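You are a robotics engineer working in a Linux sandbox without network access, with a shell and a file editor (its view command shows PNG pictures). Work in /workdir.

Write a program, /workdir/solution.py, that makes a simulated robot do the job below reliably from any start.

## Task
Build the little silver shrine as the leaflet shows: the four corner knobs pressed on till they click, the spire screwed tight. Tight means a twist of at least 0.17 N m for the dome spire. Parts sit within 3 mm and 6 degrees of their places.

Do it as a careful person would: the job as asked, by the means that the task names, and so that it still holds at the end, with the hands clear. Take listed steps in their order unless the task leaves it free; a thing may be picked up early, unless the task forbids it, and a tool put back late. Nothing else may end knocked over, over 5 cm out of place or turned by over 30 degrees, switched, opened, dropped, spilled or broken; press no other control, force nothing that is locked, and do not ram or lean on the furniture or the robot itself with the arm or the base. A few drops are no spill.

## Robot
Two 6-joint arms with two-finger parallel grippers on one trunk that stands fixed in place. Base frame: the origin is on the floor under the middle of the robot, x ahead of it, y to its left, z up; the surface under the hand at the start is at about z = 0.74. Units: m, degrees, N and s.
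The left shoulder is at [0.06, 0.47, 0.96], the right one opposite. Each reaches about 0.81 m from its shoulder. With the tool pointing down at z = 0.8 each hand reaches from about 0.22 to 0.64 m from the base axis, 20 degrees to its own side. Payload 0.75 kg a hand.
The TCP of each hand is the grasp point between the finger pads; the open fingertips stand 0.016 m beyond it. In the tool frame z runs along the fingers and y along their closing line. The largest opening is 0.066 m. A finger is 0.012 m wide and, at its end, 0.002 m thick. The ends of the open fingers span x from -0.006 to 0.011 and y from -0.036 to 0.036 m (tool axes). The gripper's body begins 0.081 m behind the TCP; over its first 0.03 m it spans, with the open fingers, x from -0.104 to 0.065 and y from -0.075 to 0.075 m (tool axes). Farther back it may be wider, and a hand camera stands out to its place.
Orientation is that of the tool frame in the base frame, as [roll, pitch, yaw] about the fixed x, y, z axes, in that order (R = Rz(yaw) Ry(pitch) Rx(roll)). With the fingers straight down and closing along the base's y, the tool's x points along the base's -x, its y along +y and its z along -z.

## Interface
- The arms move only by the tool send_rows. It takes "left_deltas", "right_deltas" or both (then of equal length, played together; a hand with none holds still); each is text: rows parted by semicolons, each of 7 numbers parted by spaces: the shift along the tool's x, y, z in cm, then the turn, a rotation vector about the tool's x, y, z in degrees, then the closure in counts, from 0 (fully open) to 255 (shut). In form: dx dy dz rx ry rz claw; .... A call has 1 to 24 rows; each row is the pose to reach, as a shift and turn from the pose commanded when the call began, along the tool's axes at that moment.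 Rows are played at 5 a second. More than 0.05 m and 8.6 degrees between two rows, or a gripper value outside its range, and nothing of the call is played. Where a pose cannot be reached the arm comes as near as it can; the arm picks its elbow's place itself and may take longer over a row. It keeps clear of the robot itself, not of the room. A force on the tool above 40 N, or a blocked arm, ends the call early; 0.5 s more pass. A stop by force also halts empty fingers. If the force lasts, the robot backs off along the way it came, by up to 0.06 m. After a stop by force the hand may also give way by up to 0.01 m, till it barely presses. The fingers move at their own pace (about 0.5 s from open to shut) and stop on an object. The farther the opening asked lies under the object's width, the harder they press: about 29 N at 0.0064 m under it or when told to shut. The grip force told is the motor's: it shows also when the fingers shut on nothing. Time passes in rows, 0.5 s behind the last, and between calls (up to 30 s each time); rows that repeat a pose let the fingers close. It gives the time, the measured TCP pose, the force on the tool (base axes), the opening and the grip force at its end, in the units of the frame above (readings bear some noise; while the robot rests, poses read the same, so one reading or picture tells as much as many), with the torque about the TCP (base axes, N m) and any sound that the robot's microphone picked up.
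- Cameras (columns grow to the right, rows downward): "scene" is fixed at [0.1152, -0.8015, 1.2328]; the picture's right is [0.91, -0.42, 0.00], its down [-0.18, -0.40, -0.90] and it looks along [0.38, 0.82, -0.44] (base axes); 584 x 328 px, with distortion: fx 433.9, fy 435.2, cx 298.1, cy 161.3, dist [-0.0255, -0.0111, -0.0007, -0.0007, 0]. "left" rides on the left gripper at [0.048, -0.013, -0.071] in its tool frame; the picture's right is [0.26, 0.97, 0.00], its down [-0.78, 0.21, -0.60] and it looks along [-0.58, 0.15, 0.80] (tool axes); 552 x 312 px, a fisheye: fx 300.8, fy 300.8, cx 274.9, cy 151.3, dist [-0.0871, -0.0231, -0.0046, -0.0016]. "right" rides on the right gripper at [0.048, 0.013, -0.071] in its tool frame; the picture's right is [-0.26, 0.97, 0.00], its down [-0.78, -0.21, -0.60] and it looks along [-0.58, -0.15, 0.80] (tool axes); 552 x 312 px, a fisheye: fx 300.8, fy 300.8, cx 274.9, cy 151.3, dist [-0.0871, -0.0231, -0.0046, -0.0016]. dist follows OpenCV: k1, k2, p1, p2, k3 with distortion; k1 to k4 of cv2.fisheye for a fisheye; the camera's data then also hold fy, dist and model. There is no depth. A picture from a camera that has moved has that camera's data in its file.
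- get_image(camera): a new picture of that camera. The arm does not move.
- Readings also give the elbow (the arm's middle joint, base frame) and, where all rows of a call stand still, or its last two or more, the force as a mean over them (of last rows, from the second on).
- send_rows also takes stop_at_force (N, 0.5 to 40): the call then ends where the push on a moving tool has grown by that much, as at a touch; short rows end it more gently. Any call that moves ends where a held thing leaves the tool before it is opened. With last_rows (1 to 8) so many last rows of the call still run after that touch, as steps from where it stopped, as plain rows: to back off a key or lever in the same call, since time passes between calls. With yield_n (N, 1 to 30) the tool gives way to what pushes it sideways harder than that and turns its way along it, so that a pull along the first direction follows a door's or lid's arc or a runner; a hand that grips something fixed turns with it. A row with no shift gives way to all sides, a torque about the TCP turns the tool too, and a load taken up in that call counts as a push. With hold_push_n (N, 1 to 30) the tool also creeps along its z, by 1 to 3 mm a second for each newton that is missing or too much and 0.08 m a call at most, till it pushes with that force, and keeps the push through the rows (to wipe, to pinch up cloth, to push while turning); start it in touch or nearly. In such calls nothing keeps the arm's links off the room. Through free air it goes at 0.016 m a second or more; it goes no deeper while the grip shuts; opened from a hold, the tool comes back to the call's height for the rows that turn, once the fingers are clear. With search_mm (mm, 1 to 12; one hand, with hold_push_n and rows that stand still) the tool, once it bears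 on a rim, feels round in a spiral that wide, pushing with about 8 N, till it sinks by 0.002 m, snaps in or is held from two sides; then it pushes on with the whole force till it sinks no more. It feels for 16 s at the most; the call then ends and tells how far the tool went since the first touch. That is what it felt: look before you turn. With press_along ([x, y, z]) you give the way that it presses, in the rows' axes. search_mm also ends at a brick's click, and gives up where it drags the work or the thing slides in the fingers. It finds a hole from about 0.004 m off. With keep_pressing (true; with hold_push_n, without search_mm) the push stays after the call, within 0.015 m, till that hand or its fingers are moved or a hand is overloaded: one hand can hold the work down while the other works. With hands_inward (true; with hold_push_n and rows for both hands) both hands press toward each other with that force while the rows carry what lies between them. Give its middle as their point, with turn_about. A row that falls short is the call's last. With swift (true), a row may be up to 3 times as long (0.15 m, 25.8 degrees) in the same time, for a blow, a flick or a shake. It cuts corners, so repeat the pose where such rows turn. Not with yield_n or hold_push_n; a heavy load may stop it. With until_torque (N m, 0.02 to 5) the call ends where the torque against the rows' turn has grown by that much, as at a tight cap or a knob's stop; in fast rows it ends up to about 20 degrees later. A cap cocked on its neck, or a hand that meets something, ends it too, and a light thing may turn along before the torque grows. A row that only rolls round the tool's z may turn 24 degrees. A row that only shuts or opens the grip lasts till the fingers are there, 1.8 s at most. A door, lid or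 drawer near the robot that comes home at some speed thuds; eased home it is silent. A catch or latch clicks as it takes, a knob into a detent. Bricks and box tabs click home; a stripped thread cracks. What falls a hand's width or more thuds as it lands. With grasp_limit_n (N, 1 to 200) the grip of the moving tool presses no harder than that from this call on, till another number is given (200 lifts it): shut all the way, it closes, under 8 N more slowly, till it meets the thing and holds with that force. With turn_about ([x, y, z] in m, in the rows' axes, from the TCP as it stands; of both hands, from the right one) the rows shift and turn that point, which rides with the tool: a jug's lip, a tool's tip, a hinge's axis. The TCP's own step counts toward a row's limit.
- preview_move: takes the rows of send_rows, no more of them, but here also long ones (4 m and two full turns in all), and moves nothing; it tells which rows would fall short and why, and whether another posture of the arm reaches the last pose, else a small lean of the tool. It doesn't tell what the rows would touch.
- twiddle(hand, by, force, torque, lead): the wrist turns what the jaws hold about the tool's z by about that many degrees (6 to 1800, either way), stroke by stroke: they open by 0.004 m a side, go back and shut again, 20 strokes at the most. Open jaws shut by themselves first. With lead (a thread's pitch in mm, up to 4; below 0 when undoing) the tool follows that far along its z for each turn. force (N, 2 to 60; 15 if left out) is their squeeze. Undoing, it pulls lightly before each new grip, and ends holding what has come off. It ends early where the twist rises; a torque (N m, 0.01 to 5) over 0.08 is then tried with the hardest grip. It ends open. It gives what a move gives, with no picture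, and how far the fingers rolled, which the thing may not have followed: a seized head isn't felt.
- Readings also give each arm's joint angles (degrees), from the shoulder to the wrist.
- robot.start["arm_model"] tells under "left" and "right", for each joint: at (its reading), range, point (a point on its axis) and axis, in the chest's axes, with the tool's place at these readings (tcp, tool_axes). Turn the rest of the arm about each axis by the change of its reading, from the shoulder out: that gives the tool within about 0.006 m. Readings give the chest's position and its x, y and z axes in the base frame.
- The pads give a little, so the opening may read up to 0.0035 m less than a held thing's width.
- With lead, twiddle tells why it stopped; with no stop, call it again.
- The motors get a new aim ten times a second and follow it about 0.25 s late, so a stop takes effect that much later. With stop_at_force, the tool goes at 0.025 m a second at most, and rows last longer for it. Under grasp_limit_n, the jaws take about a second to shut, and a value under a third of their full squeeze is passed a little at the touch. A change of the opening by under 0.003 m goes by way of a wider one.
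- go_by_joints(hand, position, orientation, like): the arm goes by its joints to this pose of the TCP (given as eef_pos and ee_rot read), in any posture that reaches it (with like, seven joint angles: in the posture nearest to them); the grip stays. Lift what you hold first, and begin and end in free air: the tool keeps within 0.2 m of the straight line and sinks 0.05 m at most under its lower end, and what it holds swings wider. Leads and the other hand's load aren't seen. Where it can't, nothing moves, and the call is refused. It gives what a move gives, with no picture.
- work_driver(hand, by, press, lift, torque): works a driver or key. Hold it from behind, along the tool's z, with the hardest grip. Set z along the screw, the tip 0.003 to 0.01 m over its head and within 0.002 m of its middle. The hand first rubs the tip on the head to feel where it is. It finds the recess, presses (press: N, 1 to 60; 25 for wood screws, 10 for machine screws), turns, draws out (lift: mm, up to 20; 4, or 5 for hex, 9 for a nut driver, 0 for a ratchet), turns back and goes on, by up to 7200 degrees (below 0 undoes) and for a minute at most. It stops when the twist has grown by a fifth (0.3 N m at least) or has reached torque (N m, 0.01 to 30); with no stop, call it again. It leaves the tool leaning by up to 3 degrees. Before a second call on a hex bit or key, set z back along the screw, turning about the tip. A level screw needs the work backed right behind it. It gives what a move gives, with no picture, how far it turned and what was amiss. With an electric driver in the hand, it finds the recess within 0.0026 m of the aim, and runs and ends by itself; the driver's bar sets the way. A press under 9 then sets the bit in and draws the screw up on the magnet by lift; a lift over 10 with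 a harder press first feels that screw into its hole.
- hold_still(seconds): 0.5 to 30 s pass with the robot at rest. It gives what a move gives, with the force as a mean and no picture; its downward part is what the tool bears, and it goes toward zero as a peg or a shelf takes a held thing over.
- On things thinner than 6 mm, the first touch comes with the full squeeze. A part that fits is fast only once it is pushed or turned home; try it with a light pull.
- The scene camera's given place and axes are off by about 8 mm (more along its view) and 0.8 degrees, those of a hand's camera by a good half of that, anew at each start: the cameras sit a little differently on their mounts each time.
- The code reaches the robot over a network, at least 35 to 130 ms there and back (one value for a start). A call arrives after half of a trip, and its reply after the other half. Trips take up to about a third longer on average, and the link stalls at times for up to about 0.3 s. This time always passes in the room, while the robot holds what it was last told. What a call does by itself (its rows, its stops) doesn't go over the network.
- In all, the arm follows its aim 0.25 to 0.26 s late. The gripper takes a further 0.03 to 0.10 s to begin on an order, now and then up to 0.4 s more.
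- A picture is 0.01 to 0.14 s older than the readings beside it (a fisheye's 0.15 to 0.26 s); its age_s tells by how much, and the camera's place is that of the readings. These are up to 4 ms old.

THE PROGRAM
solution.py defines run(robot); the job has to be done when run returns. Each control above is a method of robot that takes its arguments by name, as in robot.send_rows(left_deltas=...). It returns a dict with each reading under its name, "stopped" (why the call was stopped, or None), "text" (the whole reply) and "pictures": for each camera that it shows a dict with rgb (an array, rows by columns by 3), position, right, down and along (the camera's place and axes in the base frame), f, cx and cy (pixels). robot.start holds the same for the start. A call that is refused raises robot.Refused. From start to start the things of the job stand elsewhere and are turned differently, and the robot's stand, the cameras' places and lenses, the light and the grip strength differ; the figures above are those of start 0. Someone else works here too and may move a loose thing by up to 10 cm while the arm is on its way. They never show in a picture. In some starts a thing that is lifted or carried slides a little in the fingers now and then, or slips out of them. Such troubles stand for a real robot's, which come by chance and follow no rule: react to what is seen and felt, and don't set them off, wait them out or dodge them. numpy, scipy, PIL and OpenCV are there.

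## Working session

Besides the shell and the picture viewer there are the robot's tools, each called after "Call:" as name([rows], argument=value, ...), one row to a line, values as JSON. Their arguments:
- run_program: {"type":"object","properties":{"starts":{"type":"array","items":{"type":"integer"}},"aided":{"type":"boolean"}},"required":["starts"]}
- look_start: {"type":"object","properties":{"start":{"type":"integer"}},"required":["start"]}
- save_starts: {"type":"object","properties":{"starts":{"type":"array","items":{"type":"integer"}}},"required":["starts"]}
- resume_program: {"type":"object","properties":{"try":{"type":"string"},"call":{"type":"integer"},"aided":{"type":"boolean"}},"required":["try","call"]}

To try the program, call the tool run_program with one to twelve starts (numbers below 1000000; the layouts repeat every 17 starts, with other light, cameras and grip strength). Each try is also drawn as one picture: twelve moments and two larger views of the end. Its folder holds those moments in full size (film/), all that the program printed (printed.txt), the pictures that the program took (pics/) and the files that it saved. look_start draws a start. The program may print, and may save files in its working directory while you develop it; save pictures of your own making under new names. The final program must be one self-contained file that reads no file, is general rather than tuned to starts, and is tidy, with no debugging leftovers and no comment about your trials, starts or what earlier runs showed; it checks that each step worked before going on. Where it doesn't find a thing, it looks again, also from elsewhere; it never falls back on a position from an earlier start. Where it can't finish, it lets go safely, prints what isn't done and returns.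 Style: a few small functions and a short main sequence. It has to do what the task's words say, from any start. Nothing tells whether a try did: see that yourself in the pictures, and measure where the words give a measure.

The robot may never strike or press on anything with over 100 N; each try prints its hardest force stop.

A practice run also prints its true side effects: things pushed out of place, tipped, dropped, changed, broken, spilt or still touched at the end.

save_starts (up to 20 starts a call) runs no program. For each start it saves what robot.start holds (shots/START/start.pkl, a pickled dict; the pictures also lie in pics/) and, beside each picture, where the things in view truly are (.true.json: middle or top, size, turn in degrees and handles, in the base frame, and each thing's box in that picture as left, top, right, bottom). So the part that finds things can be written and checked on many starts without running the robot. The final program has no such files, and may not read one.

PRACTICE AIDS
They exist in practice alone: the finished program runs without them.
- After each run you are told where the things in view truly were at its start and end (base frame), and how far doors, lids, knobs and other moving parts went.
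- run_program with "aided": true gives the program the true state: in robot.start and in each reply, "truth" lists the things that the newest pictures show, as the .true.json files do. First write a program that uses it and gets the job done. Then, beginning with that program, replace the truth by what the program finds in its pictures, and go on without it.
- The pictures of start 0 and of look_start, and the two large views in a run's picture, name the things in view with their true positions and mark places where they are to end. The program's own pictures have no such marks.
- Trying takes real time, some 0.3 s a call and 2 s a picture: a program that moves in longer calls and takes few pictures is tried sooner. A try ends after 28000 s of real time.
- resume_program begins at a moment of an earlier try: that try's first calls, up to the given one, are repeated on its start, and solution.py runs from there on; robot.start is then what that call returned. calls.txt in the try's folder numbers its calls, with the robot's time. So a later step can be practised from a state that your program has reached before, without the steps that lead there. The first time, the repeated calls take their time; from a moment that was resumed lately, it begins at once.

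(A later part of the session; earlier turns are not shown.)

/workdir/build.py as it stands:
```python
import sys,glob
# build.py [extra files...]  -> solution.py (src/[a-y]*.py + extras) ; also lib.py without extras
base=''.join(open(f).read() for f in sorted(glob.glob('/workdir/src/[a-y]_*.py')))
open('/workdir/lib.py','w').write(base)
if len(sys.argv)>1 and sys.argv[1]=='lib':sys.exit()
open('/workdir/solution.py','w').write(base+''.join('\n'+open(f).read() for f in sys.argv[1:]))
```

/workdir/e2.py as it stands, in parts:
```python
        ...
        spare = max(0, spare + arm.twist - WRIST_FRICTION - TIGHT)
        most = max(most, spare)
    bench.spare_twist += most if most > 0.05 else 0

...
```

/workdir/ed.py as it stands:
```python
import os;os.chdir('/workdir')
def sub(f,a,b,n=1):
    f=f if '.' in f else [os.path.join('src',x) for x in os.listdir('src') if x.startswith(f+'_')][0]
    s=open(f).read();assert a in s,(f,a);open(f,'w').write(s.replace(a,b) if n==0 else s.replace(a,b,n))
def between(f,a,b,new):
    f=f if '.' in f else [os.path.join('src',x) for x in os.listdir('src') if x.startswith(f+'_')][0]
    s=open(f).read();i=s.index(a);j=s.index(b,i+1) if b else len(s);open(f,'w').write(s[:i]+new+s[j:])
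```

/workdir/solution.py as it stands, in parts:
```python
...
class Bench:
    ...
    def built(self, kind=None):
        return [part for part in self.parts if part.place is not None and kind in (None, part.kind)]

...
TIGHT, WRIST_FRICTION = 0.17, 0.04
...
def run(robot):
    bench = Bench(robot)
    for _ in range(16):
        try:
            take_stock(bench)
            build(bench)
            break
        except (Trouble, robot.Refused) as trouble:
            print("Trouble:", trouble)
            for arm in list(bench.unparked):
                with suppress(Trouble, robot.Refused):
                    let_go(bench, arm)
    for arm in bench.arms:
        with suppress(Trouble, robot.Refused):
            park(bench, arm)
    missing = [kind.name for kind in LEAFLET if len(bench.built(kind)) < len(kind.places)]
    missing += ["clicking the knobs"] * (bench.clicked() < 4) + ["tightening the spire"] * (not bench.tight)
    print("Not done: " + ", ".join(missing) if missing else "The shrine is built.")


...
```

```bash
cd /workdir; cat src/d_arm.py src/g_bench.py
```

```text
# -------------------------------------------------------------------- arms

UPPER_ARM, ELBOW_OFFSET, FOREARM, HAND = 0.3059, 11.31 * DEG, 0.300, 0.1997
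JOINT_RANGE = np.array([[-165, -100, 34, -165, 12, -168], [165, 68, 152, 165, 122, 168]]) * DEG
JOINT_STIFFNESS = np.array([200, 200, 200, 40, 40, 40])
SHOULDER, ROLL = np.eye(6)[[1, 5]]
USUAL_OFFSETS = 1.0 * DEG * SHOULDER
FULL_OPENING = 0.0661
STRETCHED = 0.56


class Arm:
    """One arm. Its poses are true ones: the readings put right by the joints' offsets.

    While it holds a part (load), hold is the part's pose in the tool's frame.
    """

    def __init__(self, robot, side):
        self.robot, self.side = robot, side
        self.sign = 1 if side == "right" else -1
        self.shoulder = np.add(robot.start["arm_model"][side]["point"][1], robot.start["chest position"])
        self.offsets = USUAL_OFFSETS
        self.base_error = np.zeros(3)
        self.mount = nominal_mount(self.sign)
        self.sight = unit(np.array([-0.42, -0.11 * self.sign, 0.9]))
        self.claw, self.sounds = 0, ""
        self.aim = self.load = self.hold = self.grasp = None
        self.note(robot.start)

    def forward(self, q):
        elbow = UPPER_ARM * np.array([np.sin(q[1] + ELBOW_OFFSET), 0, np.cos(q[1] + ELBOW_OFFSET)])
        return (shift(self.shoulder) @ turn(q[0] * Z) @ shift(elbow) @ turn((q[1] + q[2]) * Y)
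                @ shift(FOREARM * Z) @ turn(q[3] * Z) @ turn(q[4] * Y) @ turn(q[5] * Z) @ shift(HAND * Z))

    def backward(self, pose):
        x, y, z = (pose[:3, 3] - HAND * pose[:3, 2] - self.shoulder).tolist()
        cosine = (x * x + y * y + z * z - UPPER_ARM ** 2 - FOREARM ** 2) / (2 * UPPER_ARM * FOREARM)
        swing, bend = atan2(y, x), acos(max(-1, min(1, cosine)))
        upper = atan2(hypot(x, y), z) - atan2(FOREARM * sin(bend), UPPER_ARM + FOREARM * cos(bend))
        out, pitch = np.array([cos(swing), sin(swing), 0]), upper + bend
        rest = np.array([cos(pitch) * out - sin(pitch) * Z, [-out[1], out[0], 0], sin(pitch) * out + cos(pitch) * Z]) @ pose[:3, :3]
        return np.array([swing, upper - ELBOW_OFFSET, bend + ELBOW_OFFSET, atan2(rest[1, 2], rest[0, 2]),
                         acos(max(-1, min(1, rest[2, 2]))), atan2(rest[2, 1], -rest[2, 0])])

    def true_pose(self, q):
        return shift(self.base_error) @ self.forward(q + self.offsets)

    def joints_for(self, pose):
        return self.backward(shift(-self.base_error) @ pose) - self.offsets

    @property
    def tool(self):
        return self.true_pose(self.q)

    def forearm(self, pose):
        """Points along the forearm, from the wrist on, when the tool is at this pose."""
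        swing, upper, bend = self.joints_for(pose)[:3]
        along = np.array([cos(swing) * sin(upper + bend), sin(swing) * sin(upper + bend), cos(upper + bend)])
        return apply(pose, -HAND * Z) - np.outer(np.arange(0, 0.2, 0.03), along)

    def jacobian(self, q, point=0 * Z):
        """How a point of the tool moves with each joint."""
        places = np.array([apply(self.true_pose(q + 1e-4 * step), point) for step in np.eye(7, 6)])
        return (places[:6] - places[6]).T / 1e-4

    def room(self, pose):
        """How far the nearest joint is from its limit at this pose; below zero, it is out of reach."""
        q = self.joints_for(pose)
        return min((q - JOINT_RANGE[0]).min(), (JOINT_RANGE[1] - q).min())

    def within_reach(self, pose):
        """The pose drawn toward the shoulder, or from it, as far as the arm needs."""
        inward = unit((self.shoulder - pose[:3, 3]) * [1, 1, 0])
        steps = sorted(np.arange(-0.1, 0.2, 0.005), key=abs)
        return max((shift(inward * step) @ pose for step in steps), key=lambda drawn: min(self.room(drawn), 0))

    def distance(self, points):
        return length(points[..., :2] - self.shoulder[:2])

    def bearing(self, point):
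        """The compass direction from the shoulder to a point."""
        return np.arctan2(point[1] - self.shoulder[1], point[0] - self.shoulder[0])

    def viewing(self, point, orientation, distance):
        """The tool's pose from which the point shows at that distance, just above the fingertips."""
        return shift(point) @ orientation @ shift(-self.mount[:3, 3] - distance * self.sight)

    def bands(self, q):
        """How far each joint sags past its aim, and how far friction lets it rest on either side of that."""
        lever = -self.jacobian(q)[2]
        shoulder = 0.35 + 3.4 * lever[1] - 1.9 * lever[2]
        return (np.array([0, shoulder, 0.38, 2.3 * lever[3], 2.3 * lever[4], 0]) * DEG,
                np.array([0.1, 0.82 * shoulder, 0.38, 0.15, 0.2, 0.15]) * DEG)

    def note(self, reply):
        pose = shift(reply[self.side + "_eef_pos"])
        pose[:3, :3] = Rotation.from_euler("xyz", reply[self.side + "_ee_rot"], degrees=True).as_matrix()
        self.q = self.backward(pose)
        self.angles, self.opening = reply[self.side + "_joint angles"], reply[self.side + "_gripper_width"]
        self.twist, self.squeeze = reply[self.side + "_wrist_torque"][2], reply[self.side + "_grasp_force"]
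        self.sounds += f" {reply.get('heard') or ''}"
        if self.load:
            self.load.pose = self.tool @ self.hold
        return reply

    def take_aim(self):
        """Gives the motors an absolute aim, as rows count from one that slowly drifts and that a stop leaves unknown."""
        aim = self.leaning(0) if self.aim is None else self.aim
        pose = self.forward(aim)
        angles = Rotation.from_matrix(pose[:3, :3]).as_euler("xyz", degrees=True)
        self.note(self.robot.go_by_joints(hand=self.side, position=pose[:3, 3].tolist(), orientation=angles.tolist(),
                                          like=list(self.angles)))
        self.aim = aim

    def send(self, aims, **options):
        """Plays motor aims as rows, and tells why the call was stopped, if it was."""
        if self.aim is None:
            self.take_aim()
        origin = inverse(self.forward(self.aim))
        steps = [origin @ self.forward(q) for q in aims]
        rows = [" ".join(f"{value:.4f}" for value in (*step[:3, 3] * 100, *turn_of(step) / DEG)) for step in steps]
        text = ";".join(f"{row} {self.claw}" for row in rows)
        reply = self.note(self.robot.send_rows(**{self.side + "_deltas": text}, **options))
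        stopped = reply["stopped"] or ("out of reach" if "out of reach" in reply["text"] else None)
        self.aim = None if stopped else aims[-1]
        return stopped

    def play(self, aims):
        for first in range(0, len(aims), 24):
            stopped = self.send(aims[first:first + 24])
            if stopped:
                raise Trouble(f"the {self.side} arm was stopped: {stopped}")

    def steer(self, path):
        """Motor aims for a path of joint angles, beyond them by what sag and friction hold back.

        A joint that is to rest is aimed at the middle of its friction, where it does not creep.
        """
        if self.aim is None:
            self.take_aim()
        aims, lag = [], self.q - self.aim
        for before, q in zip([self.q] + path, path):
            way, (sag, friction) = np.sign(q - before), self.bands(q)
            needed = sag - way * friction
            short = (way * (lag - needed) > 0) | (abs(q - self.q) > 1.5 * DEG)
            lag = np.where(abs(q - before) < 0.02 * DEG, sag, np.where(short, needed, lag))
            aims.append(q - lag)
        return aims

    def follow(self, path, settle=True):
        """Moves through joint angles; the shoulder is weak when the arm is stretched, and rises slowly then."""
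        aims = self.steer(path)
        rows = [self.aim]
        for aim in aims:
            start, end = self.forward(rows[-1]), self.forward(aim)
            step, stretched = step_to(start, end), self.distance(start[:3, 3]) > STRETCHED
            pieces = max(length(step[:3]) / 0.046, length(step[3:]) / (8 * DEG), stretched * (rows[-1] - aim)[1] / (1.2 * DEG))
            rows += list(np.linspace(rows[-1], aim, int(pieces) + 2)[1:])
        self.play(rows[1:] + rows[-1:] + [rows[-1], path[-1] - self.bands(path[-1])[0]] * settle)

    def through(self, poses):
        """Joint angles, a row apart, that lead from pose to pose."""
        path = [self.q]
        for q in map(self.joints_for, poses):
            tools = [self.forward(angles) for angles in np.linspace(path[-1], q, 9)]
            steps = np.array([step_to(a, b) for a, b in zip(tools, tools[1:])])
            count = 8 * max(length(steps[:, :3]).max() / 0.04, length(steps[:, 3:]).max() / (7.5 * DEG))
            path += list(np.linspace(path[-1], q, int(count + 0.99) + 1)[1:])
        return path[1:] or [q]

    def slide(self, *goals, pace=0.008):
        """Goes from pose to pose on straight lines, by pace a row."""
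        path = []
        for start, goal in zip((self.tool,) + goals, goals):
            step = step_to(start, goal)
            count = int(max(length(step[:3]) / pace, length(step[3:]) / (6 * DEG))) + 1
            path += [self.joints_for(nudge(start, step * k / count)) for k in range(1, count + 1)]
        self.follow(path)

    def line_up(self, point, place):
        """Trims the swing and the elbow till the shoulder alone can lower a point of the tool onto a place."""
        for _ in range(5):
            change = np.linalg.solve(self.jacobian(self.q, point)[:, :3], place - apply(self.tool, point))
            change = np.clip(change, -0.8 * DEG, 0.8 * DEG) * (abs(change) > np.array([0.05, np.inf, 0.11]) * DEG)
            if not change.any():
                return
            self.follow([self.q + np.r_[change, 0, 0, 0]], settle=False)

    def descend(self, path, point, give):
        """Lowers a point of the tool through joint angles, one by one, till it stays behind by more than give."""
        for q, aim in zip(path, self.steer(path)):
            self.play([aim, aim])
            if apply(self.tool, point)[2] > apply(self.true_pose(q), point)[2] + give:
                return

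    def dip(self, point, height):
        """Lowers a point of the tool to a height by the shoulder alone, so that a touch moves no other joint."""
        drop = apply(self.tool, point)[2] - height
        if drop > 0.5 * MM:
            angles = np.linspace(0, drop / -self.jacobian(self.q, point)[2, 1], int(drop / (3.5 * MM)) + 2)[1:]
            self.descend([self.q + angle * SHOULDER for angle in angles], point, 3.5 * MM)

    def feel_down(self, drop):
        """Lowers the tool straight, in short steps, till something holds it back."""
        steps = np.linspace(0, drop, int(drop / (3.5 * MM)) + 2)[1:]
        self.descend([self.joints_for(raised(self.tool, -step)) for step in steps], 0 * Z, 2.3 * MM)

    def heave(self, point, rise):
        """Raises a point of the tool by the elbow and the wrist, while the shoulder only holds."""
        def miss(change):
            tool = self.true_pose(self.q + np.insert(change, 1, 0))
            return np.r_[(apply(tool, point) - apply(goal, point)) / (0.1 * MM), turn_of(tool @ inverse(goal)) / DEG]

        goal = raised(self.tool, rise)
        change = np.insert(least_squares(miss, np.zeros(5)).x, 1, -0.2 * DEG)
        self.follow(list(np.linspace(self.q, self.q + change, 7)[1:]))

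    def leaning(self, force, point=0 * Z, q=None):
        """The aim at which a point of the tool presses down with about this force, and no joint is driven aside."""
        q = self.q if q is None else q
        sag, friction = self.bands(q)
        return q - sag - force * self.jacobian(q, point)[2] / JOINT_STIFFNESS + (force > 0) * friction * SHOULDER

    def lean(self, force, point=0 * Z, q=None):
        aim = self.leaning(force, point, q)
        self.play(list(np.linspace(aim if self.aim is None else self.aim, aim, 4)[1:]) + [aim])

    def preset(self, opening):
        """Sets the opening that the fingers take during the next move."""
        self.claw = int(np.clip(round(255 * (1 - opening / FULL_OPENING)), 0, 255))

    def set_opening(self, opening):
        if self.aim is None:
            self.take_aim()
        self.preset(opening)
        self.play([self.aim] * 3)

    def look(self):
        return Picture(self.robot.get_image(camera=self.side)["pictures"][self.side], self)


# ------------------------------------------------------------------- bench

HAND_BODY = Shape("dark", [block(30, 75, -115, -81), block(52, 26, -150, -100, x=-52), block(15, 28, -100, -62, x=51),
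                           block(38, 38, -235, -115)], spacing=40)
HAND_FINGER = Shape("dark", [finger_corners(0, 1, pair) / MM for pair in (FINGER[:2], FINGER[1:])]
                    + [block(30, 19, -81, -62, y=24)], spacing=40)
HAND_CORNERS, FINGER_CORNERS = np.vstack(HAND_BODY.solids), np.vstack(HAND_FINGER.solids)
FOREARM_RADIUS, SWAY = 0.04, 2 * DEG
EASEL_SLOPE, BOARD_SIZE, BOARD_RIM = 0.5, np.array([0.315, 0.635]), 0.012
ROBOT_EDGE, ROBOT_MARGIN, TRUNK = np.array([0.15, 0.83]), 0.03, (0.085, 0.25)


class Bench:
    """What is known of the work place: the arms, the parts, their holders, the board and the easel behind it."""

    def __init__(self, robot):
        self.arms = [Arm(robot, "right"), Arm(robot, "left")]
        self.unparked = list(self.arms)
        self.parts, self.holders, self.failed_grips = [], [], []
        self.surveys, self.leeway = -1, 0
        self.spire_down, self.spare_twist, self.turns_left = False, 0, 24
        self.board = np.array([[0.2, -0.6], [0.7, 0.3]])
        self.easel, self.easel_ends = np.array([0, 0.6]), np.array([-0.6, 0.3])

    @property
    def plinth(self):
        return self.built(PLINTH)[0]

    @property
    def top(self):
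        """The part of the shrine that the next ones are fitted to."""
        return (self.built(ROOF) + [self.plinth])[0]

    @property
    def builder(self):
        return min(self.arms, key=lambda arm: arm.distance(self.plinth.at))

    @property
    def tight(self):
        """Whether enough readings of the spire's twist have been above the mark, by enough in sum."""
        return self.spare_twist > 0.15

    def other_arm(self, arm):
        return self.arms[1 - self.arms.index(arm)]

    def built(self, kind=None):
        return [part for part in self.parts if part.place is not None and kind in (None, part.kind)]

    def loose(self, kind=None):
        return [part for part in self.parts if part.place is None and kind in (None, part.kind)]

    def open_places(self, kind):
        """The places that still wait for a part of this kind, the farthest first."""
        places = [place for place in kind.places if all(length(part.place[:3, 3] - place[:3, 3]) > 0.01
                                                        for part in self.built(kind))]
        return sorted(places, key=lambda place: -self.builder.distance((self.plinth.pose @ place)[:3, 3]))

    def clicked(self):
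        """How many knobs have been heard to snap on, and not to pop off again."""
        return sum(arm.sounds.count("snap") - arm.sounds.count("pop") for arm in self.arms)

    def update(self, part, pose):
        """Takes a new pose for a part; the parts of the shrine move as one."""
        part.pose = pose
        for other in self.built() if part.place is not None else ():
            other.pose = pose @ inverse(part.place) @ other.place

    def on_board(self, points, margin=0.0):
        return ((points[..., :2] > self.board[0] - margin) & (points[..., :2] < self.board[1] + margin)).all(-1)

    def ground(self, points, margin=0.0):
        return np.where(self.on_board(points, margin), TRAY_TOP, TABLE_TOP)

    def dropped(self, kind, pose):
        """The pose at the height at which the part rests."""
        cloud = apply(pose, kind.shape.cloud)
        return shift((self.ground(cloud, -2 * MM) - cloud[:, 2]).max() * Z) @ pose

    def obstacles(self, parts):
        (x0, y0), (x1, y1) = self.board
        corners = np.array([[x0, y0, TRAY_TOP], [x1, y0, TRAY_TOP], [x1, y1, TRAY_TOP], [x0, y1, TRAY_TOP]])
        rim = [np.linspace(a, b, 150) for a, b in zip(corners, np.roll(corners, 1, 0))]
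        feet = np.c_[np.polyval(self.easel, self.easel_ends), self.easel_ends, [TRAY_TOP] * 2]
        sides = [np.linspace(foot, foot + 0.3 * (EASEL_SLOPE * X + Z), 40) for foot in feet]
        return np.vstack(rim + sides + [part.cloud() for part in parts + self.holders])

    def others(self, part):
        return self.obstacles([other for other in self.parts if other is not part])

    def screens(self, part):
        """The parts that may hide some of this one."""
        return [(other.kind.shape, other.pose) for other in self.parts + self.holders
                if other is not part and length((other.at - part.at)[:2]) < 0.14]

    def gaps(self, arm, tool, opening, points, level=0.0):
        """How far the arm keeps from the points, the easel and the robot, and how far above the ground it stays."""
        finger, forearm = FINGER_CORNERS + opening / 2 * Y, arm.forearm(tool)
        corners = apply(tool, np.vstack([finger, finger * [1, -1, 1], HAND_CORNERS]))
        local = apply(inverse(tool), points[points[:, 2] > corners[:, 2].min() - 0.025])
        folded = np.c_[local[:, 0], abs(local[:, 1]) - opening / 2, local[:, 2]]
        body, fingers = local[local[:, 2] < -0.035], folded[(abs(local[:, 0]) < 0.055) & (folded[:, 1] < 0.07)]
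        high = points[points[:, 2] > forearm[:, 2].min() - FOREARM_RADIUS - 0.025]
        x, y, z = corners.T
        easel = np.max([np.polyval(self.easel, y) + EASEL_SLOPE * (z - TRAY_TOP) - x,
                        self.easel_ends[0] - y, y - self.easel_ends[1]], 0) - 0.005
        robot = np.minimum(length(np.maximum(corners[:, [0, 2]] - ROBOT_EDGE, 0)) - ROBOT_MARGIN,
                           np.maximum(x - TRUNK[0], abs(y) - TRUNK[1]))
        floor = np.maximum(self.ground(corners, 3 * MM), level)
        aside = (y < self.board[0, 1] - 0.02) | (y > self.board[1, 1] + 0.02)
        unknown = aside & (x > 0.44) & (length(corners[:, :2] - tool[:2, 3]) > 0.07)
        sway = SWAY * np.maximum(0, length(corners - tool[:3, 3]) - 0.03)
        return (np.r_[HAND_BODY.gap(body) - SWAY * np.maximum(0, length(body) - 0.06), HAND_FINGER.gap(fingers),
                      cdist(high, forearm).min(1) - FOREARM_RADIUS, easel, robot],
                (z - sway - np.where(unknown, TABLE_TOP + 0.09, floor)).min())

    def check_room(self, arm, tool):
        """Gives the pose back, unless the arm would run into something there."""
        if self.gaps(arm, tool, arm.opening, self.others(arm.load))[0].min() < -7 * MM:
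            raise Trouble(f"there is no room for the {arm.side} arm")
        return tool
```

```bash
cd /workdir; cat src/h_planning.py src/j_survey.py
```

```text
# ---------------------------------------------------------------- planning

SPINS = [turn(k * 15 * DEG * Z) for k in range(24)]
LEANS = [0] + [sign * lean * DEG for lean in (8, 16, 24, 31, 37, 43, 48, 54, 62, 76, 90) for sign in (1, -1)]
SKEWS = [0] + [sign * skew * DEG for skew in (3, 6, 10, 14, 18, 22, 26) for sign in (1, -1)]
PAD_X = 2.5 * MM
HOVER = 0.045
END_ON = 0.8
STROKE, FLAT = 88 * DEG, 36 * DEG
TIGHT, WRIST_FRICTION = 0.17, 0.04
RELAY_COST = 12
FARTHEST_PLINTH = 0.525

Move = namedtuple("Move", "cost arm part grasp goal")
Goal = namedtuple("Goal", "pose cost base", defaults=(0, None))
NO_MOVE = Move(np.inf, None, None, None, None)


class Grasp:
    """A way to hold a part: the tool's pose in the part's frame, and the point between the pads in the tool's.

    For more reach the fingers may come at a plate askew (entry); it lies flat between them once it is lifted.
    """

    def __init__(self, kind, tool, pads, skew=0.0, cost=0.0):
        self.kind, self.tool, self.pads, self.skew, self.cost = kind, tool, pads, skew, cost
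        self.point = apply(tool, pads)
        self.entry = tool @ shift(pads) @ turn(skew * X) @ shift(-pads)
        self.wide, self.ajar = (min(kind.width + extra, FULL_OPENING) for extra in (16 * MM, 8 * MM))

    def spun(self, spin):
        return Grasp(self.kind, spin @ self.tool, self.pads, self.skew)

    def fits(self, opening):
        """Whether shut fingers at this opening have the part between them."""
        return max(1.2 * MM, self.kind.width - 5 * MM) < opening < self.kind.width + 2 * MM + 0.025 * abs(self.skew)


def grasps(kind, most_lean):
    """The grasps of a kind, the plainest first, apart from their spin about the part's axis."""
    for skew in SKEWS if kind.flat else [0]:
        for lean in (lean for lean in LEANS if abs(lean) <= min(most_lean, 54 * DEG if kind.flat else np.pi)):
            point = (kind.grip_height * Z + 12 * MM * np.sin(lean) * kind.flat * X
                     - 4 * MM * np.sin(lean) ** 2 * bool(kind.lying) * Z)
            for depth in (13.5,) if kind is KNOB and abs(lean) <= kind.lean else (10, 13.5):
                pads = np.array([PAD_X, 0, depth * MM])
                yield Grasp(kind, shift(point) @ turn((np.pi + lean) * Y) @ shift(-pads), pads, skew,
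                            (lean / (16 * DEG)) ** 2 + 2 * abs(skew) / DEG + 2 * (depth > 10))


def pose_cost(bench, arm, tool, opening, points, rise, level=0.0, strain=1):
    """How awkward it is to come down to this pose from so high, with that strain on a stretched arm; may be infinite."""
    if tool[2, 2] > -0.55:
        return np.inf
    room = min(arm.room(tool), arm.room(raised(tool, rise)), arm.room(backed(tool, 0.025)))
    if room < 0:
        return np.inf
    gaps, height = bench.gaps(arm, tool, opening, points, level)
    if min(gaps.min() - 2 * MM, height - 0.5 * MM) < -bench.leeway:
        return np.inf
    if tool[2, 2] > -cos(20 * DEG):
        gaps = min(gaps, bench.gaps(arm, backed(tool, HOVER), opening, points)[0], key=np.min)
        if gaps.min() - 2 * MM < -bench.leeway:
            return np.inf
    crowding = 3 * np.log1p((np.clip(1 - gaps / (12 * MM), 0, 1) ** 2).sum())
    q = arm.joints_for(tool)
    failed = 12 * sum(length(step_to(tool, grip) / np.repeat([0.02, 12 * DEG], 3)) < 1 for grip in bench.failed_grips)
    return (crowding + failed + max(0, 3 - height / MM) + max(0, 2 - room / (5 * DEG)) ** 2 + (q[5] / 3) ** 2
            + strain * (max(0, 60 * DEG - q[2]) / (8 * DEG)) ** 2 + (np.arccos(min(1, -tool[2, 2])) / (25 * DEG)) ** 2)


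def put_costs(bench, arm, grasp, goal, points):
    """The cost of setting the part down at the goal, for each spin of the grasp; a base should be in view."""
    kind, costs = grasp.kind, np.full(24, np.inf)
    level = apply(goal.pose, kind.shape.cloud)[:, 2].min()
    toward = (goal.base.at - goal.pose[:3, 3]) * [1, 1, 0] / 0.06 if goal.base else 0 * Z
    for spin in range(0, 24, 12 if kind.flat else 1):
        tool = goal.pose @ SPINS[spin] @ grasp.tool
        rise = kind.depth + 0.014 if goal.base else 0.025
        costs[spin] = pose_cost(bench, arm, tool, grasp.ajar, points, rise, level) + 2 * (length(toward) + toward @ tool[:3, 0])
    return costs


def plan_move(bench, arm, part, goals, points, most_lean=np.pi):
    """The cheapest way for the arm to take the part to one of the goals; a lying part must not be seen end on."""
    best = NO_MOVE
    for grasp in grasps(part.kind, most_lean):
        if grasp.cost + min(goal.cost for goal in goals) >= best.cost:
            continue
        pick = np.full(24, np.inf)
        for spin in range(0, 24, 12 if part.kind.flat else 1):
            tool = part.pose @ SPINS[spin] @ grasp.entry
            if not (part.lying and abs(part.pose[:3, 2] @ tool[:3, :3] @ arm.sight) > END_ON):
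                pick[spin] = grasp.cost + pose_cost(bench, arm, tool, grasp.wide, points, 0.025,
                                                    strain=8 if part.kind is ROOF else 1)
        for goal in goals:
            if goal.cost + pick.min() < best.cost:
                put = put_costs(bench, arm, grasp, goal, points)
                total = goal.cost + pick + (put.min() if part.kind.round else np.minimum(put, np.roll(put, 12)))
                if total.min() < best.cost:
                    best = Move(total.min(), arm, part, grasp.spun(SPINS[total.argmin()]), goal)
    return best


def surroundings(bench, part):
    """The obstacles that there will be when this part's turn comes."""
    earlier = LEAFLET[:LEAFLET.index(part.kind)]
    shrine = [Part(kind, bench.plinth.pose @ place) for kind in earlier for place in kind.places]
    return bench.obstacles(shrine + [other for other in bench.parts if other is not part and other.kind not in earlier])


def plan_fitting(bench, part, points):
    """The cheapest way to take the part straight to a place on the shrine."""
    places = bench.open_places(part.kind)[:1 if part.kind.round else None]
    goals = [Goal(bench.plinth.pose @ place, 0, bench.top) for place in places]
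    return plan_move(bench, bench.builder, part, goals, points, part.kind.lean)


def effort(bench, part, points):
    """A measure of what it would take to get the part from where it is onto the shrine."""
    far = 2000 * max(0, bench.builder.distance(part.at) - 0.45)
    if not part.lying:
        return min(plan_fitting(bench, part, points).cost, 100 + far)
    upright = Goal(bench.dropped(part.kind, shift(part.at)))
    return 1000 + min(5 * plan_move(bench, bench.builder, part, [upright], points).cost, 400 + far)


def free_spots(bench, part, orientations):
    """Some poses on the board with room for the part, which suit the building arm alone or both arms."""
    kind, points = part.kind, bench.others(part)
    tree = cKDTree(points[points[:, 2] > TRAY_TOP + MM, :2])
    margin = min(kind.high[0], 0.03) + 0.015
    xs, ys = (np.arange(low + margin, high - margin, 0.01) for low, high in bench.board.T)
    spots = np.array([[x, y, TRAY_TOP] for x in xs for y in ys])
    free = np.array([tree.query(spots[:, None, :2] + apply(turned, kind.shape.cloud[::3])[:, :2])[0].min(1)
                     for turned in orientations])
    free[:, tree.query(spots[:, :2])[0] < kind.high[1]] = 0
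    near_shrine = np.maximum(0, 0.15 + kind.high[0] - length((spots - bench.plinth.at)[:, :2]))
    costs = (np.where(free > 6 * MM, np.maximum(0, 0.05 - free) / 0.015, np.inf) + near_shrine / 0.02
             + np.maximum(0, 0.31 - spots[:, 0]) / 0.02 + (np.maximum(0, bench.builder.distance(spots) - 0.53) / 0.03) ** 2)
    helper = bench.other_arm(bench.builder)
    for reach in (np.inf, 0.66, 0.57):
        left = costs + (np.maximum(0, helper.distance(spots) - reach) / 0.015) ** 2
        for _ in range(3):
            turned, spot = np.unravel_index(left.argmin(), left.shape)
            if left.min() < np.inf:
                yield bench.dropped(kind, shift(spots[spot]) @ orientations[turned])
            left[turned, length(spots - spots[spot]) < 0.04] = np.inf


def resting_places(bench, part):
    """Where a part might be set down for a new grip: in an empty holder, or on the board."""
    kind = part.kind
    if kind.holder:
        return [Goal(holder.pose, 0, holder) for holder in bench.holders if holder.kind is kind.holder
                and all(length(other.at - holder.at) > 0.012 for other in bench.loose(kind))]
    poses = list(free_spots(bench, part, SPINS[:1] if kind.round else SPINS[:12:2]))
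    if part.lying:
        tipped = turn(min(kind.lying, key=lambda tilt: abs(cos(tilt) - part.pose[2, 2])) * Y)
        poses += [bench.dropped(kind, pose @ spin @ tipped) for pose in poses[::4] for spin in SPINS[::3]]
    return [Goal(pose) for pose in poses]


def plan_relay(bench, part):
    """A move that leaves the part handier than it is now, if one is worth while."""
    later, now = surroundings(bench, part), bench.others(part)
    limit = effort(bench, part, later) - RELAY_COST
    if limit < 3:
        return None
    goals = [goal._replace(cost=effort(bench, Part(part.kind, goal.pose), later)) for goal in resting_places(bench, part)]
    goals = sorted((goal for goal in goals if goal.cost < limit), key=lambda goal: goal.cost)
    best = min((plan_move(bench, arm, part, goals, now) for arm in bench.arms if goals),
               key=lambda move: move.cost, default=NO_MOVE)
    return best if best.cost < limit else None


def clearing_move(bench, kind):
    """Before the shrine grows higher, a move that takes off a part which it would hem in."""
    if kind not in (PILLAR, ROOF) or bench.built(kind):
        return None
    near = [part for part in bench.loose()
            if part.kind is not kind and length((part.at - bench.plinth.at)[:2]) < 0.14 + part.kind.high[0]]
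    return next(filter(None, (plan_relay(bench, part) for part in near)), None)


def fitting_move(bench, kind):
    """A move that fits a part of this kind, or that makes one handier."""
    fittings = [plan_fitting(bench, part, bench.others(part)) for part in bench.loose(kind)]
    fittings = sorted((move for move in fittings if move.cost < np.inf), key=lambda move: move.cost)
    if fittings:
        fitting = fittings[-1 if kind.flat else 0]
        return plan_relay(bench, fitting.part) or fitting
    return next(filter(None, (plan_relay(bench, part) for part in bench.loose(kind))), None)


def next_move(bench, kind):
    """What to do next toward fitting a part of this kind, if anything; at need the hand may pass closer to things."""
    for leeway in (0, 1.5 * MM, 3 * MM, 5 * MM):
        bench.leeway = leeway
        move = clearing_move(bench, kind) or fitting_move(bench, kind)
        if move:
            return move
    return None


def plan_drag(bench, pin):
    """A move by its centre pin that draws the plinth toward the building arm, clear of everything else."""
    arm, plinth = bench.builder, bench.plinth
    points = bench.others(plinth)
    tree, cloud, goals = cKDTree(points[:, :2]), plinth.cloud()[:, :2], []
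    for angle in arm.bearing(plinth.at) + np.arange(-60, 61, 15) * DEG:
        for distance in np.arange(0.01, 0.11, 0.01):
            step = -distance * np.array([np.cos(angle), np.sin(angle), 0])
            free = tree.query(cloud + step[:2])[0].min()
            if free < min(6 * MM, tree.query(cloud)[0].min()):
                break
            far = max(0, arm.distance(plinth.at + step) - FARTHEST_PLINTH + 0.04)
            goals.append(Goal(shift(step) @ pin.pose, far / (4 * MM) + distance / 0.02 + max(0, 0.04 - free) / (4 * MM)))
    goals = sorted(goals, key=lambda goal: goal.cost)[:4]
    return plan_move(bench, arm, pin, goals, bench.others(None), CENTRE_PIN.lean) if goals else NO_MOVE


def plan_way(bench, arm, goal):
    """Joint angles that lead to a pose, over everything on the bench."""
    points, load = bench.others(arm.load), arm.load

    def clearance(tool):
        gaps, height = bench.gaps(arm, tool, arm.opening, points)
        if load:
            local = apply(inverse(tool @ arm.hold), points)
            gaps = np.r_[gaps, np.maximum(load.kind.low - local, local - load.kind.high).max(1).min()]
        return min(gaps.min(), height)

    def leg(end, height, share):
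        rise = max(0, height - end[2, 3])
        return [arm.within_reach(righted(raised(end, rise * part), 1 - part * (1 - share)))
                for part in np.linspace(0, 1, int(rise / 0.04) + 2)[1:]]

    ends = arm.tool, bench.check_room(arm, goal)
    margins = [min(0.7 * clearance(end), clearance(end) - 3 * MM) for end in ends]
    hang = max(0.02, apply(arm.hold, load.kind.shape.cloud)[:, 2].max()) if load else 0.02
    lowest = 0.835 + hang if length(goal[:2, 3] - arm.tool[:2, 3]) > 0.04 else 0
    for allowance, share in ((0, 1), (0, 0.5), (0, 0), (5 * MM, 1), (5 * MM, 0)):
        for height in (lowest, *np.arange(max(lowest, 0.85) + 0.03, 1.13, 0.03)):
            stops = leg(ends[0], height, share) + leg(goal, height, share)[::-1]
            way = arm.through(stops + [goal])
            tools = (arm.true_pose(q) for a, b in zip([arm.q] + way, way) for q in ((a + b) / 2, b))
            if min(map(arm.room, stops)) > -2 * DEG and all(
                    clearance(tool) + allowance > min(0.02, *(margin + 0.2 * length(tool[:2, 3] - end[:2, 3])
                                                              for margin, end in zip(margins, ends))) for tool in tools):
                return way
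    raise Trouble(f"the {arm.side} arm has no clear way")


# ------------------------------------------------------------------ survey

STATIONS = {"right": [(0.3, -0.4), (0.45, -0.4), (0.42, -0.15)], "left": [(0.45, 0.15), (0.3, 0)]}
STATION_SHIFTS = [(0, 0), (-0.04, 0.07), (0.04, -0.07), (-0.05, -0.08)]


def park(bench, arm):
    if arm in bench.unparked:
        arm.follow(plan_way(bench, arm, shift([0.27, -0.42 * arm.sign, 1.06]) @ pointing_down(0)))
        bench.unparked.remove(arm)


def travel(bench, arm, goal):
    """Takes an arm to a pose, or as near as it reaches; the other arm first goes out of its way."""
    park(bench, bench.other_arm(arm))
    bench.unparked = [arm]
    arm.follow(plan_way(bench, arm, arm.within_reach(goal)))
    with suppress(arm.robot.Refused):
        arm.take_aim()


def survey(bench, arm):
    """Pictures all round from the arm's stations, which are shifted from one survey to the next."""
    height = max([1.0] + [part.cloud()[:, 2].max() + 0.07 for part in bench.built()])
    pictures = []
    arm.preset(FULL_OPENING)
    for count, station in enumerate(STATIONS[arm.side]):
        place = np.r_[np.add(station, STATION_SHIFTS[bench.surveys % len(STATION_SHIFTS)]), height]
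        for yaw in (-100, -35, 35, 100)[::(-1) ** count]:
            travel(bench, arm, shift(place) @ pointing_down(arm.bearing(place) + yaw * DEG))
            pictures.append(arm.look())
    return pictures


def circle(bench, arm, point):
    """Pictures of a point from several sides, with the wrist in several postures."""
    bearing, points = arm.bearing(point), np.vstack([point, bench.others(None)])
    for yaw, lean, toward in ((-70, 20, 0), (0, 25, 0), (50, 10, 40), (130, 20, -30)):
        for distance, more in ((0.2, 0), (0.24, 10), (0.28, 15), (0.32, 25), (0.38, 35), (0.44, 45)):
            turned = pointing_down(bearing + yaw * DEG * arm.sign, min(lean + more, 55) * DEG, bearing + toward * DEG)
            pose = arm.viewing(point, turned, distance)
            if arm.room(pose) > 0 and pose[2, 3] > 0.92 and bench.gaps(arm, pose, FULL_OPENING, points)[0].min() > 0.01:
                travel(bench, arm, pose)
                yield arm.look()
                break


def sight_plinth(pictures, guesses):
    """The guess, or its half turn, at which the pictures show the plinth best; and the clear sightings there."""
    best = (0.4, None, [])
    for guess in (guess @ spin for guess in guesses for spin in SPINS[::12]):
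        fits = [Fit(picture, PLINTH.shape, guess, slack(20, 20, 20, 4, 4, 4), reach=36, spreads=(6, 4, 3, 2, 1.3, 1.1))
                for picture in pictures]
        whole = [(picture, fit) for picture, fit in zip(pictures, fits) if fit.seen > 0.6]
        score = sum(fit.score for _, fit in whole) / (len(whole) + 0.2)
        if score > best[0]:
            best = score, guess, [(picture, fit) for picture, fit in whole if fit.score > 0.42]
    _, guess, sightings = best
    if not sightings:
        raise Trouble("the plinth was not found")
    return nudge(guess, np.median([step_to(guess, fit.pose) for _, fit in sightings], 0) * [1, 1, 0, 0, 0, 1]), sightings


def find_plinth(bench, pictures):
    views = [Overhead(picture) for picture in pictures]
    find_furniture(views, bench)
    found = [best_rest(views, bench, PLINTH, place, 0.035, apart=True) for place in blobs(views, PLINTH, 12)
             if bench.on_board(place)]
    guesses = [pose for score, pose in sorted(found, key=lambda entry: -entry[0])[:2] if score > 0]
    return sight_plinth(pictures, guesses + [plinth.pose for plinth in bench.built(PLINTH)])[0]


def calibrate(bench):
    """Finds the cameras' mounts, the plinth and the joints' offsets; gives the pictures that this took."""
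    pictures, plinth = [], None
    for arm in bench.arms:
        own = survey(bench, arm)
        find_mount(arm, own)
        plinth = find_plinth(bench, own) if plinth is None else plinth
        pictures += [*own, *circle(bench, arm, plinth[:3, 3] + 0.02 * Z)]
    plinth, sightings = sight_plinth(pictures, [plinth])
    bench.parts = [Part(PLINTH, find_offsets(bench.arms, sightings, plinth), PLINTH.places[0])]
    return pictures


def take_stock(bench):
    """Looks over the bench and finds every part that is not built in; for a missing one it looks from elsewhere too."""
    pictures = []
    for _ in range(2):
        bench.surveys += 1
        if not bench.parts:
            pictures += calibrate(bench)
        else:
            pictures += [picture for arm in bench.arms for picture in survey(bench, arm)]
            if not bench.built(ROOF):
                bench.update(bench.plinth, find_plinth(bench, pictures))
        views = [Overhead(picture) for picture in pictures]
        find_furniture(views, bench)
        for view in views:
            for part in bench.built():
                view.explain(part)
        wanted = [kind for kind in LEAFLET for _ in bench.open_places(kind)]
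        bench.parts = bench.built() + recognise(views, bench, wanted)
        bench.holders += [Part(part.kind.holder, part.pose) for part in bench.loose() if part.kind.holder
                          and all(length(part.at - holder.at) > 0.015 for holder in bench.holders)]
        if len(bench.loose()) == len(wanted):
            return
```

```bash
cd /workdir; export OMP_NUM_THREADS=1; python3 build.py hook.py; cat dry.py | head -90; (timeout 400 python3 dry.py 10 > /tmp/d10.txt 2>&1 &) ; timeout 400 python3 dry.py 4 > /tmp/d4.txt 2>&1; tail -5 /tmp/d10.txt /tmp/d4.txt
```

```text
# kinematic dry run of the planner with true places: no physics, no vision
import sys,pickle,numpy as np,os,time
N=int(sys.argv[1]);os.makedirs('/tmp/d%d'%N,exist_ok=True);os.chdir('/tmp/d%d'%N)
sys.path.insert(0,'/workdir');import solution as S
from dev import truth
class R:
    class Refused(Exception):pass
    def __init__(s,n):
        s.start=pickle.load(open(f'/workdir/shots/{n}/start.pkl','rb'));s.r={k:v for k,v in s.start.items() if k not in('pictures',)};s.P={};s.t=0
        s.A={h:S.Arm(s,h) for h in('left','right')};s.P={h:a.forward(a.q) for h,a in s.A.items()};s.Q={h:a.q for h,a in s.A.items()};s.heard=None
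    def settle(s,h):
        a=s.A[h];aim=a.backward(s.P[h]);sag,fr=a.bands(s.Q[h]);s.Q[h]=np.clip(s.Q[h],aim+sag-fr,aim+sag+fr)
    def out(s):
        for h in s.P:
            P=s.A[h].forward(s.Q[h]);s.r[h+'_eef_pos']=P[:3,3].tolist();s.r[h+'_ee_rot']=S.Rotation.from_matrix(P[:3,:3]).as_euler('xyz',degrees=True).tolist()
        s.t+=.7;h,s.heard=s.heard,None;return dict(s.r,text='',stopped=None,time_s=s.t,heard=h)
    def go_by_joints(s,hand,position,orientation,like=None):
        P=S.shift(position);P[:3,:3]=S.Rotation.from_euler('xyz',orientation,degrees=True).as_matrix();s.P[hand]=P;s.settle(hand);return s.out()
    def send_rows(s,**kw):
        for h in s.P:
            if h+'_deltas' in kw:
                rows=np.array([r.split() for r in kw[h+'_deltas'].split(';')],float);assert len(rows)<=24;P0=prev=s.P[h];s.t+=.2*len(rows)
                for r in rows:
                    P=P0@S.shift(r[:3]/100)@S.turn(r[3:6]*S.DEG);e=S.step_to(prev,P);assert S.length(e[:3])<.05 and S.length(e[3:])<(24 if S.length(e[:3])<1e-5 else 8.6)*S.DEG,e;prev=P
                    if s.A[h].room(P)<-.08:print('LIMIT',S.STATE['n'],h,s.A[h].backward(P)/S.DEG)
                    s.P[h]=P;s.settle(h)
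                s.r[h+'_gripper_width']=.0661*(1-r[6]/255) if r[6]<255 else W[0]-.001
        o=s.out()
        if 'until_torque' in kw:o['stopped']='twist'
        return o
    def get_image(s,camera):return dict(pictures={},text='')
W=[0]
class F:
    def __init__(s,p,shape,guess,*a,**k):s.pose,s.score,s.seen=guess,.9,1
S.Fit=F;S.Arm.look=lambda a:None;S.see_loose=lambda *a:None;_p=S.straddle
def pk(a,part,g):W[0]=part.kind.width;return _p(a,part,g)
S.straddle=pk
def clk(a,c):a.sounds+=' snap';return True
S.tighten=lambda b,a:setattr(b,'spare_twist',1);S.click=clk;_l=S.Arm.lean;S.Arm.lean=lambda a,f,*r,**k:_l(a,0,*r,**k)
def stock(b):
    if b.parts:raise SystemExit('second stock')
    for t in truth(N):
        k=S.KINDS[t['name'].split()[-1]]
        P=S.shift(t['centre'])@S.turn(t['yaw']*S.DEG*S.Z)@S.turn(t['tilt']*S.DEG*S.Y)@S.shift(-t['size'][2]/2*S.Z)
        if k is S.PLINTH:P=P@S.shift([0,.009,0])
        b.parts.append(S.Part(k,P,np.eye(4) if k is S.PLINTH else None))
    c=np.mean([p.at[:2] for p in b.loose(S.PILLAR)],0)+[.055,.17];b.board=np.array([c-[.16,.32],c+[.16,.32]]);b.easel=np.array([0,max(c[0]+.185,max(p.at[0] for p in b.parts)+.03)])
    for p in b.parts:
        if p.lying:p.pose=b.dropped(p.kind,p.pose)
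    b.holders=[S.Part(p.kind.holder,p.pose) for p in b.parts if p.kind.holder]
    b.surveys=0
    for a in b.arms:S.survey(b,a);list(S.circle(b,a,b.plinth.at+.02*S.Z))
S.take_stock=stock;S.CUM=getattr(S,"CUM",{});S.sight_plinth=lambda p,g:(g[0],[])
r=R(N);S.run(r)tail: option used in invalid context -- 5
```

```bash
cd /workdir; sleep 20; for f in /tmp/d10.txt /tmp/d4.txt; do tail -n 5 $f; done; tail -n 12 /tmp/d10/dev.txt | cut -c1-200
```

```text
The shrine is built.
cpu 44 calls 545 t 878.1000000000049
The shrine is built.
cpu 113 calls 619 t 1014.900000000007
[508]   roll -87.8 [ 340.2  -183.87  978.  ] [ 0.7 -0.1  0.1] [ 0.02  0.01 -0.02] open 41.0 {}
[516]   straddled [-0.11 -0.12 -0.01]
[520]       # send_rows twist []
[520]   roll 87.9 [ 340.23 -183.85  957.99] [ 0.7 -0.1  0.1] [ 0.02  0.01 -0.02] open 24.0 {'until_torque': 0.08}
[524]   roll -87.8 [ 340.23 -183.85  957.99] [ 0.7 -0.1  0.1] [ 0.02  0.01 -0.02] open 41.0 {}
[526]   roll -87.8 [ 340.23 -183.85  957.99] [ 0.7 -0.1  0.1] [ 0.02  0.01 -0.02] open 41.0 {}
[529]   roll -79.2 [ 340.23 -183.85  957.99] [ 0.7 -0.1  0.1] [ 0.02  0.01 -0.02] open 32.9 {}
[532]   roll -70.1 [ 340.23 -183.85  957.99] [ 0.7 -0.1  0.1] [ 0.02  0.01 -0.02] open 32.9 {}
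[535]   roll -61.1 [ 340.23 -183.85  957.99] [ 0.7 -0.1  0.1] [ 0.02  0.01 -0.02] open 32.9 {}
[538]   roll -72.7 [ 340.23 -183.85  957.99] [ 0.7 -0.1  0.1] [ 0.02  0.01 -0.02] open 32.9 {}
[538]   flats -72.7 [np.float64(0.024), np.float64(0.024), np.float64(0.024), np.float64(0.024)]
[545] END t=878
```

```bash
cd /workdir; export OMP_NUM_THREADS=1; cat > e3.py <<'EOF'
from ed import *
sub('g','self.spire_down, self.spare_twist, self.turns_left = False, 0, 24','self.spire_down, self.turns_left = False, 22\n        self.spare_twist, self.most_twist = 0, 0')
sub('k','''        most = max(most, spare)
''','''        most, bench.most_twist = max(most, spare), max(bench.most_twist, arm.twist - WRIST_FRICTION)
''')
sub('l','''    print("Not done: " + ", ".join(missing) if missing else "The shrine is built.")''','''    print("Not done: " + ", ".join(missing) if missing else "The shrine is built.")
    print(f"The spire bore a twist of {bench.most_twist:.2f} N m.")''')
EOF
python3 e3.py; python3 build.py hook.py; python3 -c "import ast;ast.parse(open('solution.py').read())"; rm -rf src_run024; cp -r src src_run024
```

```text
(no output)
```

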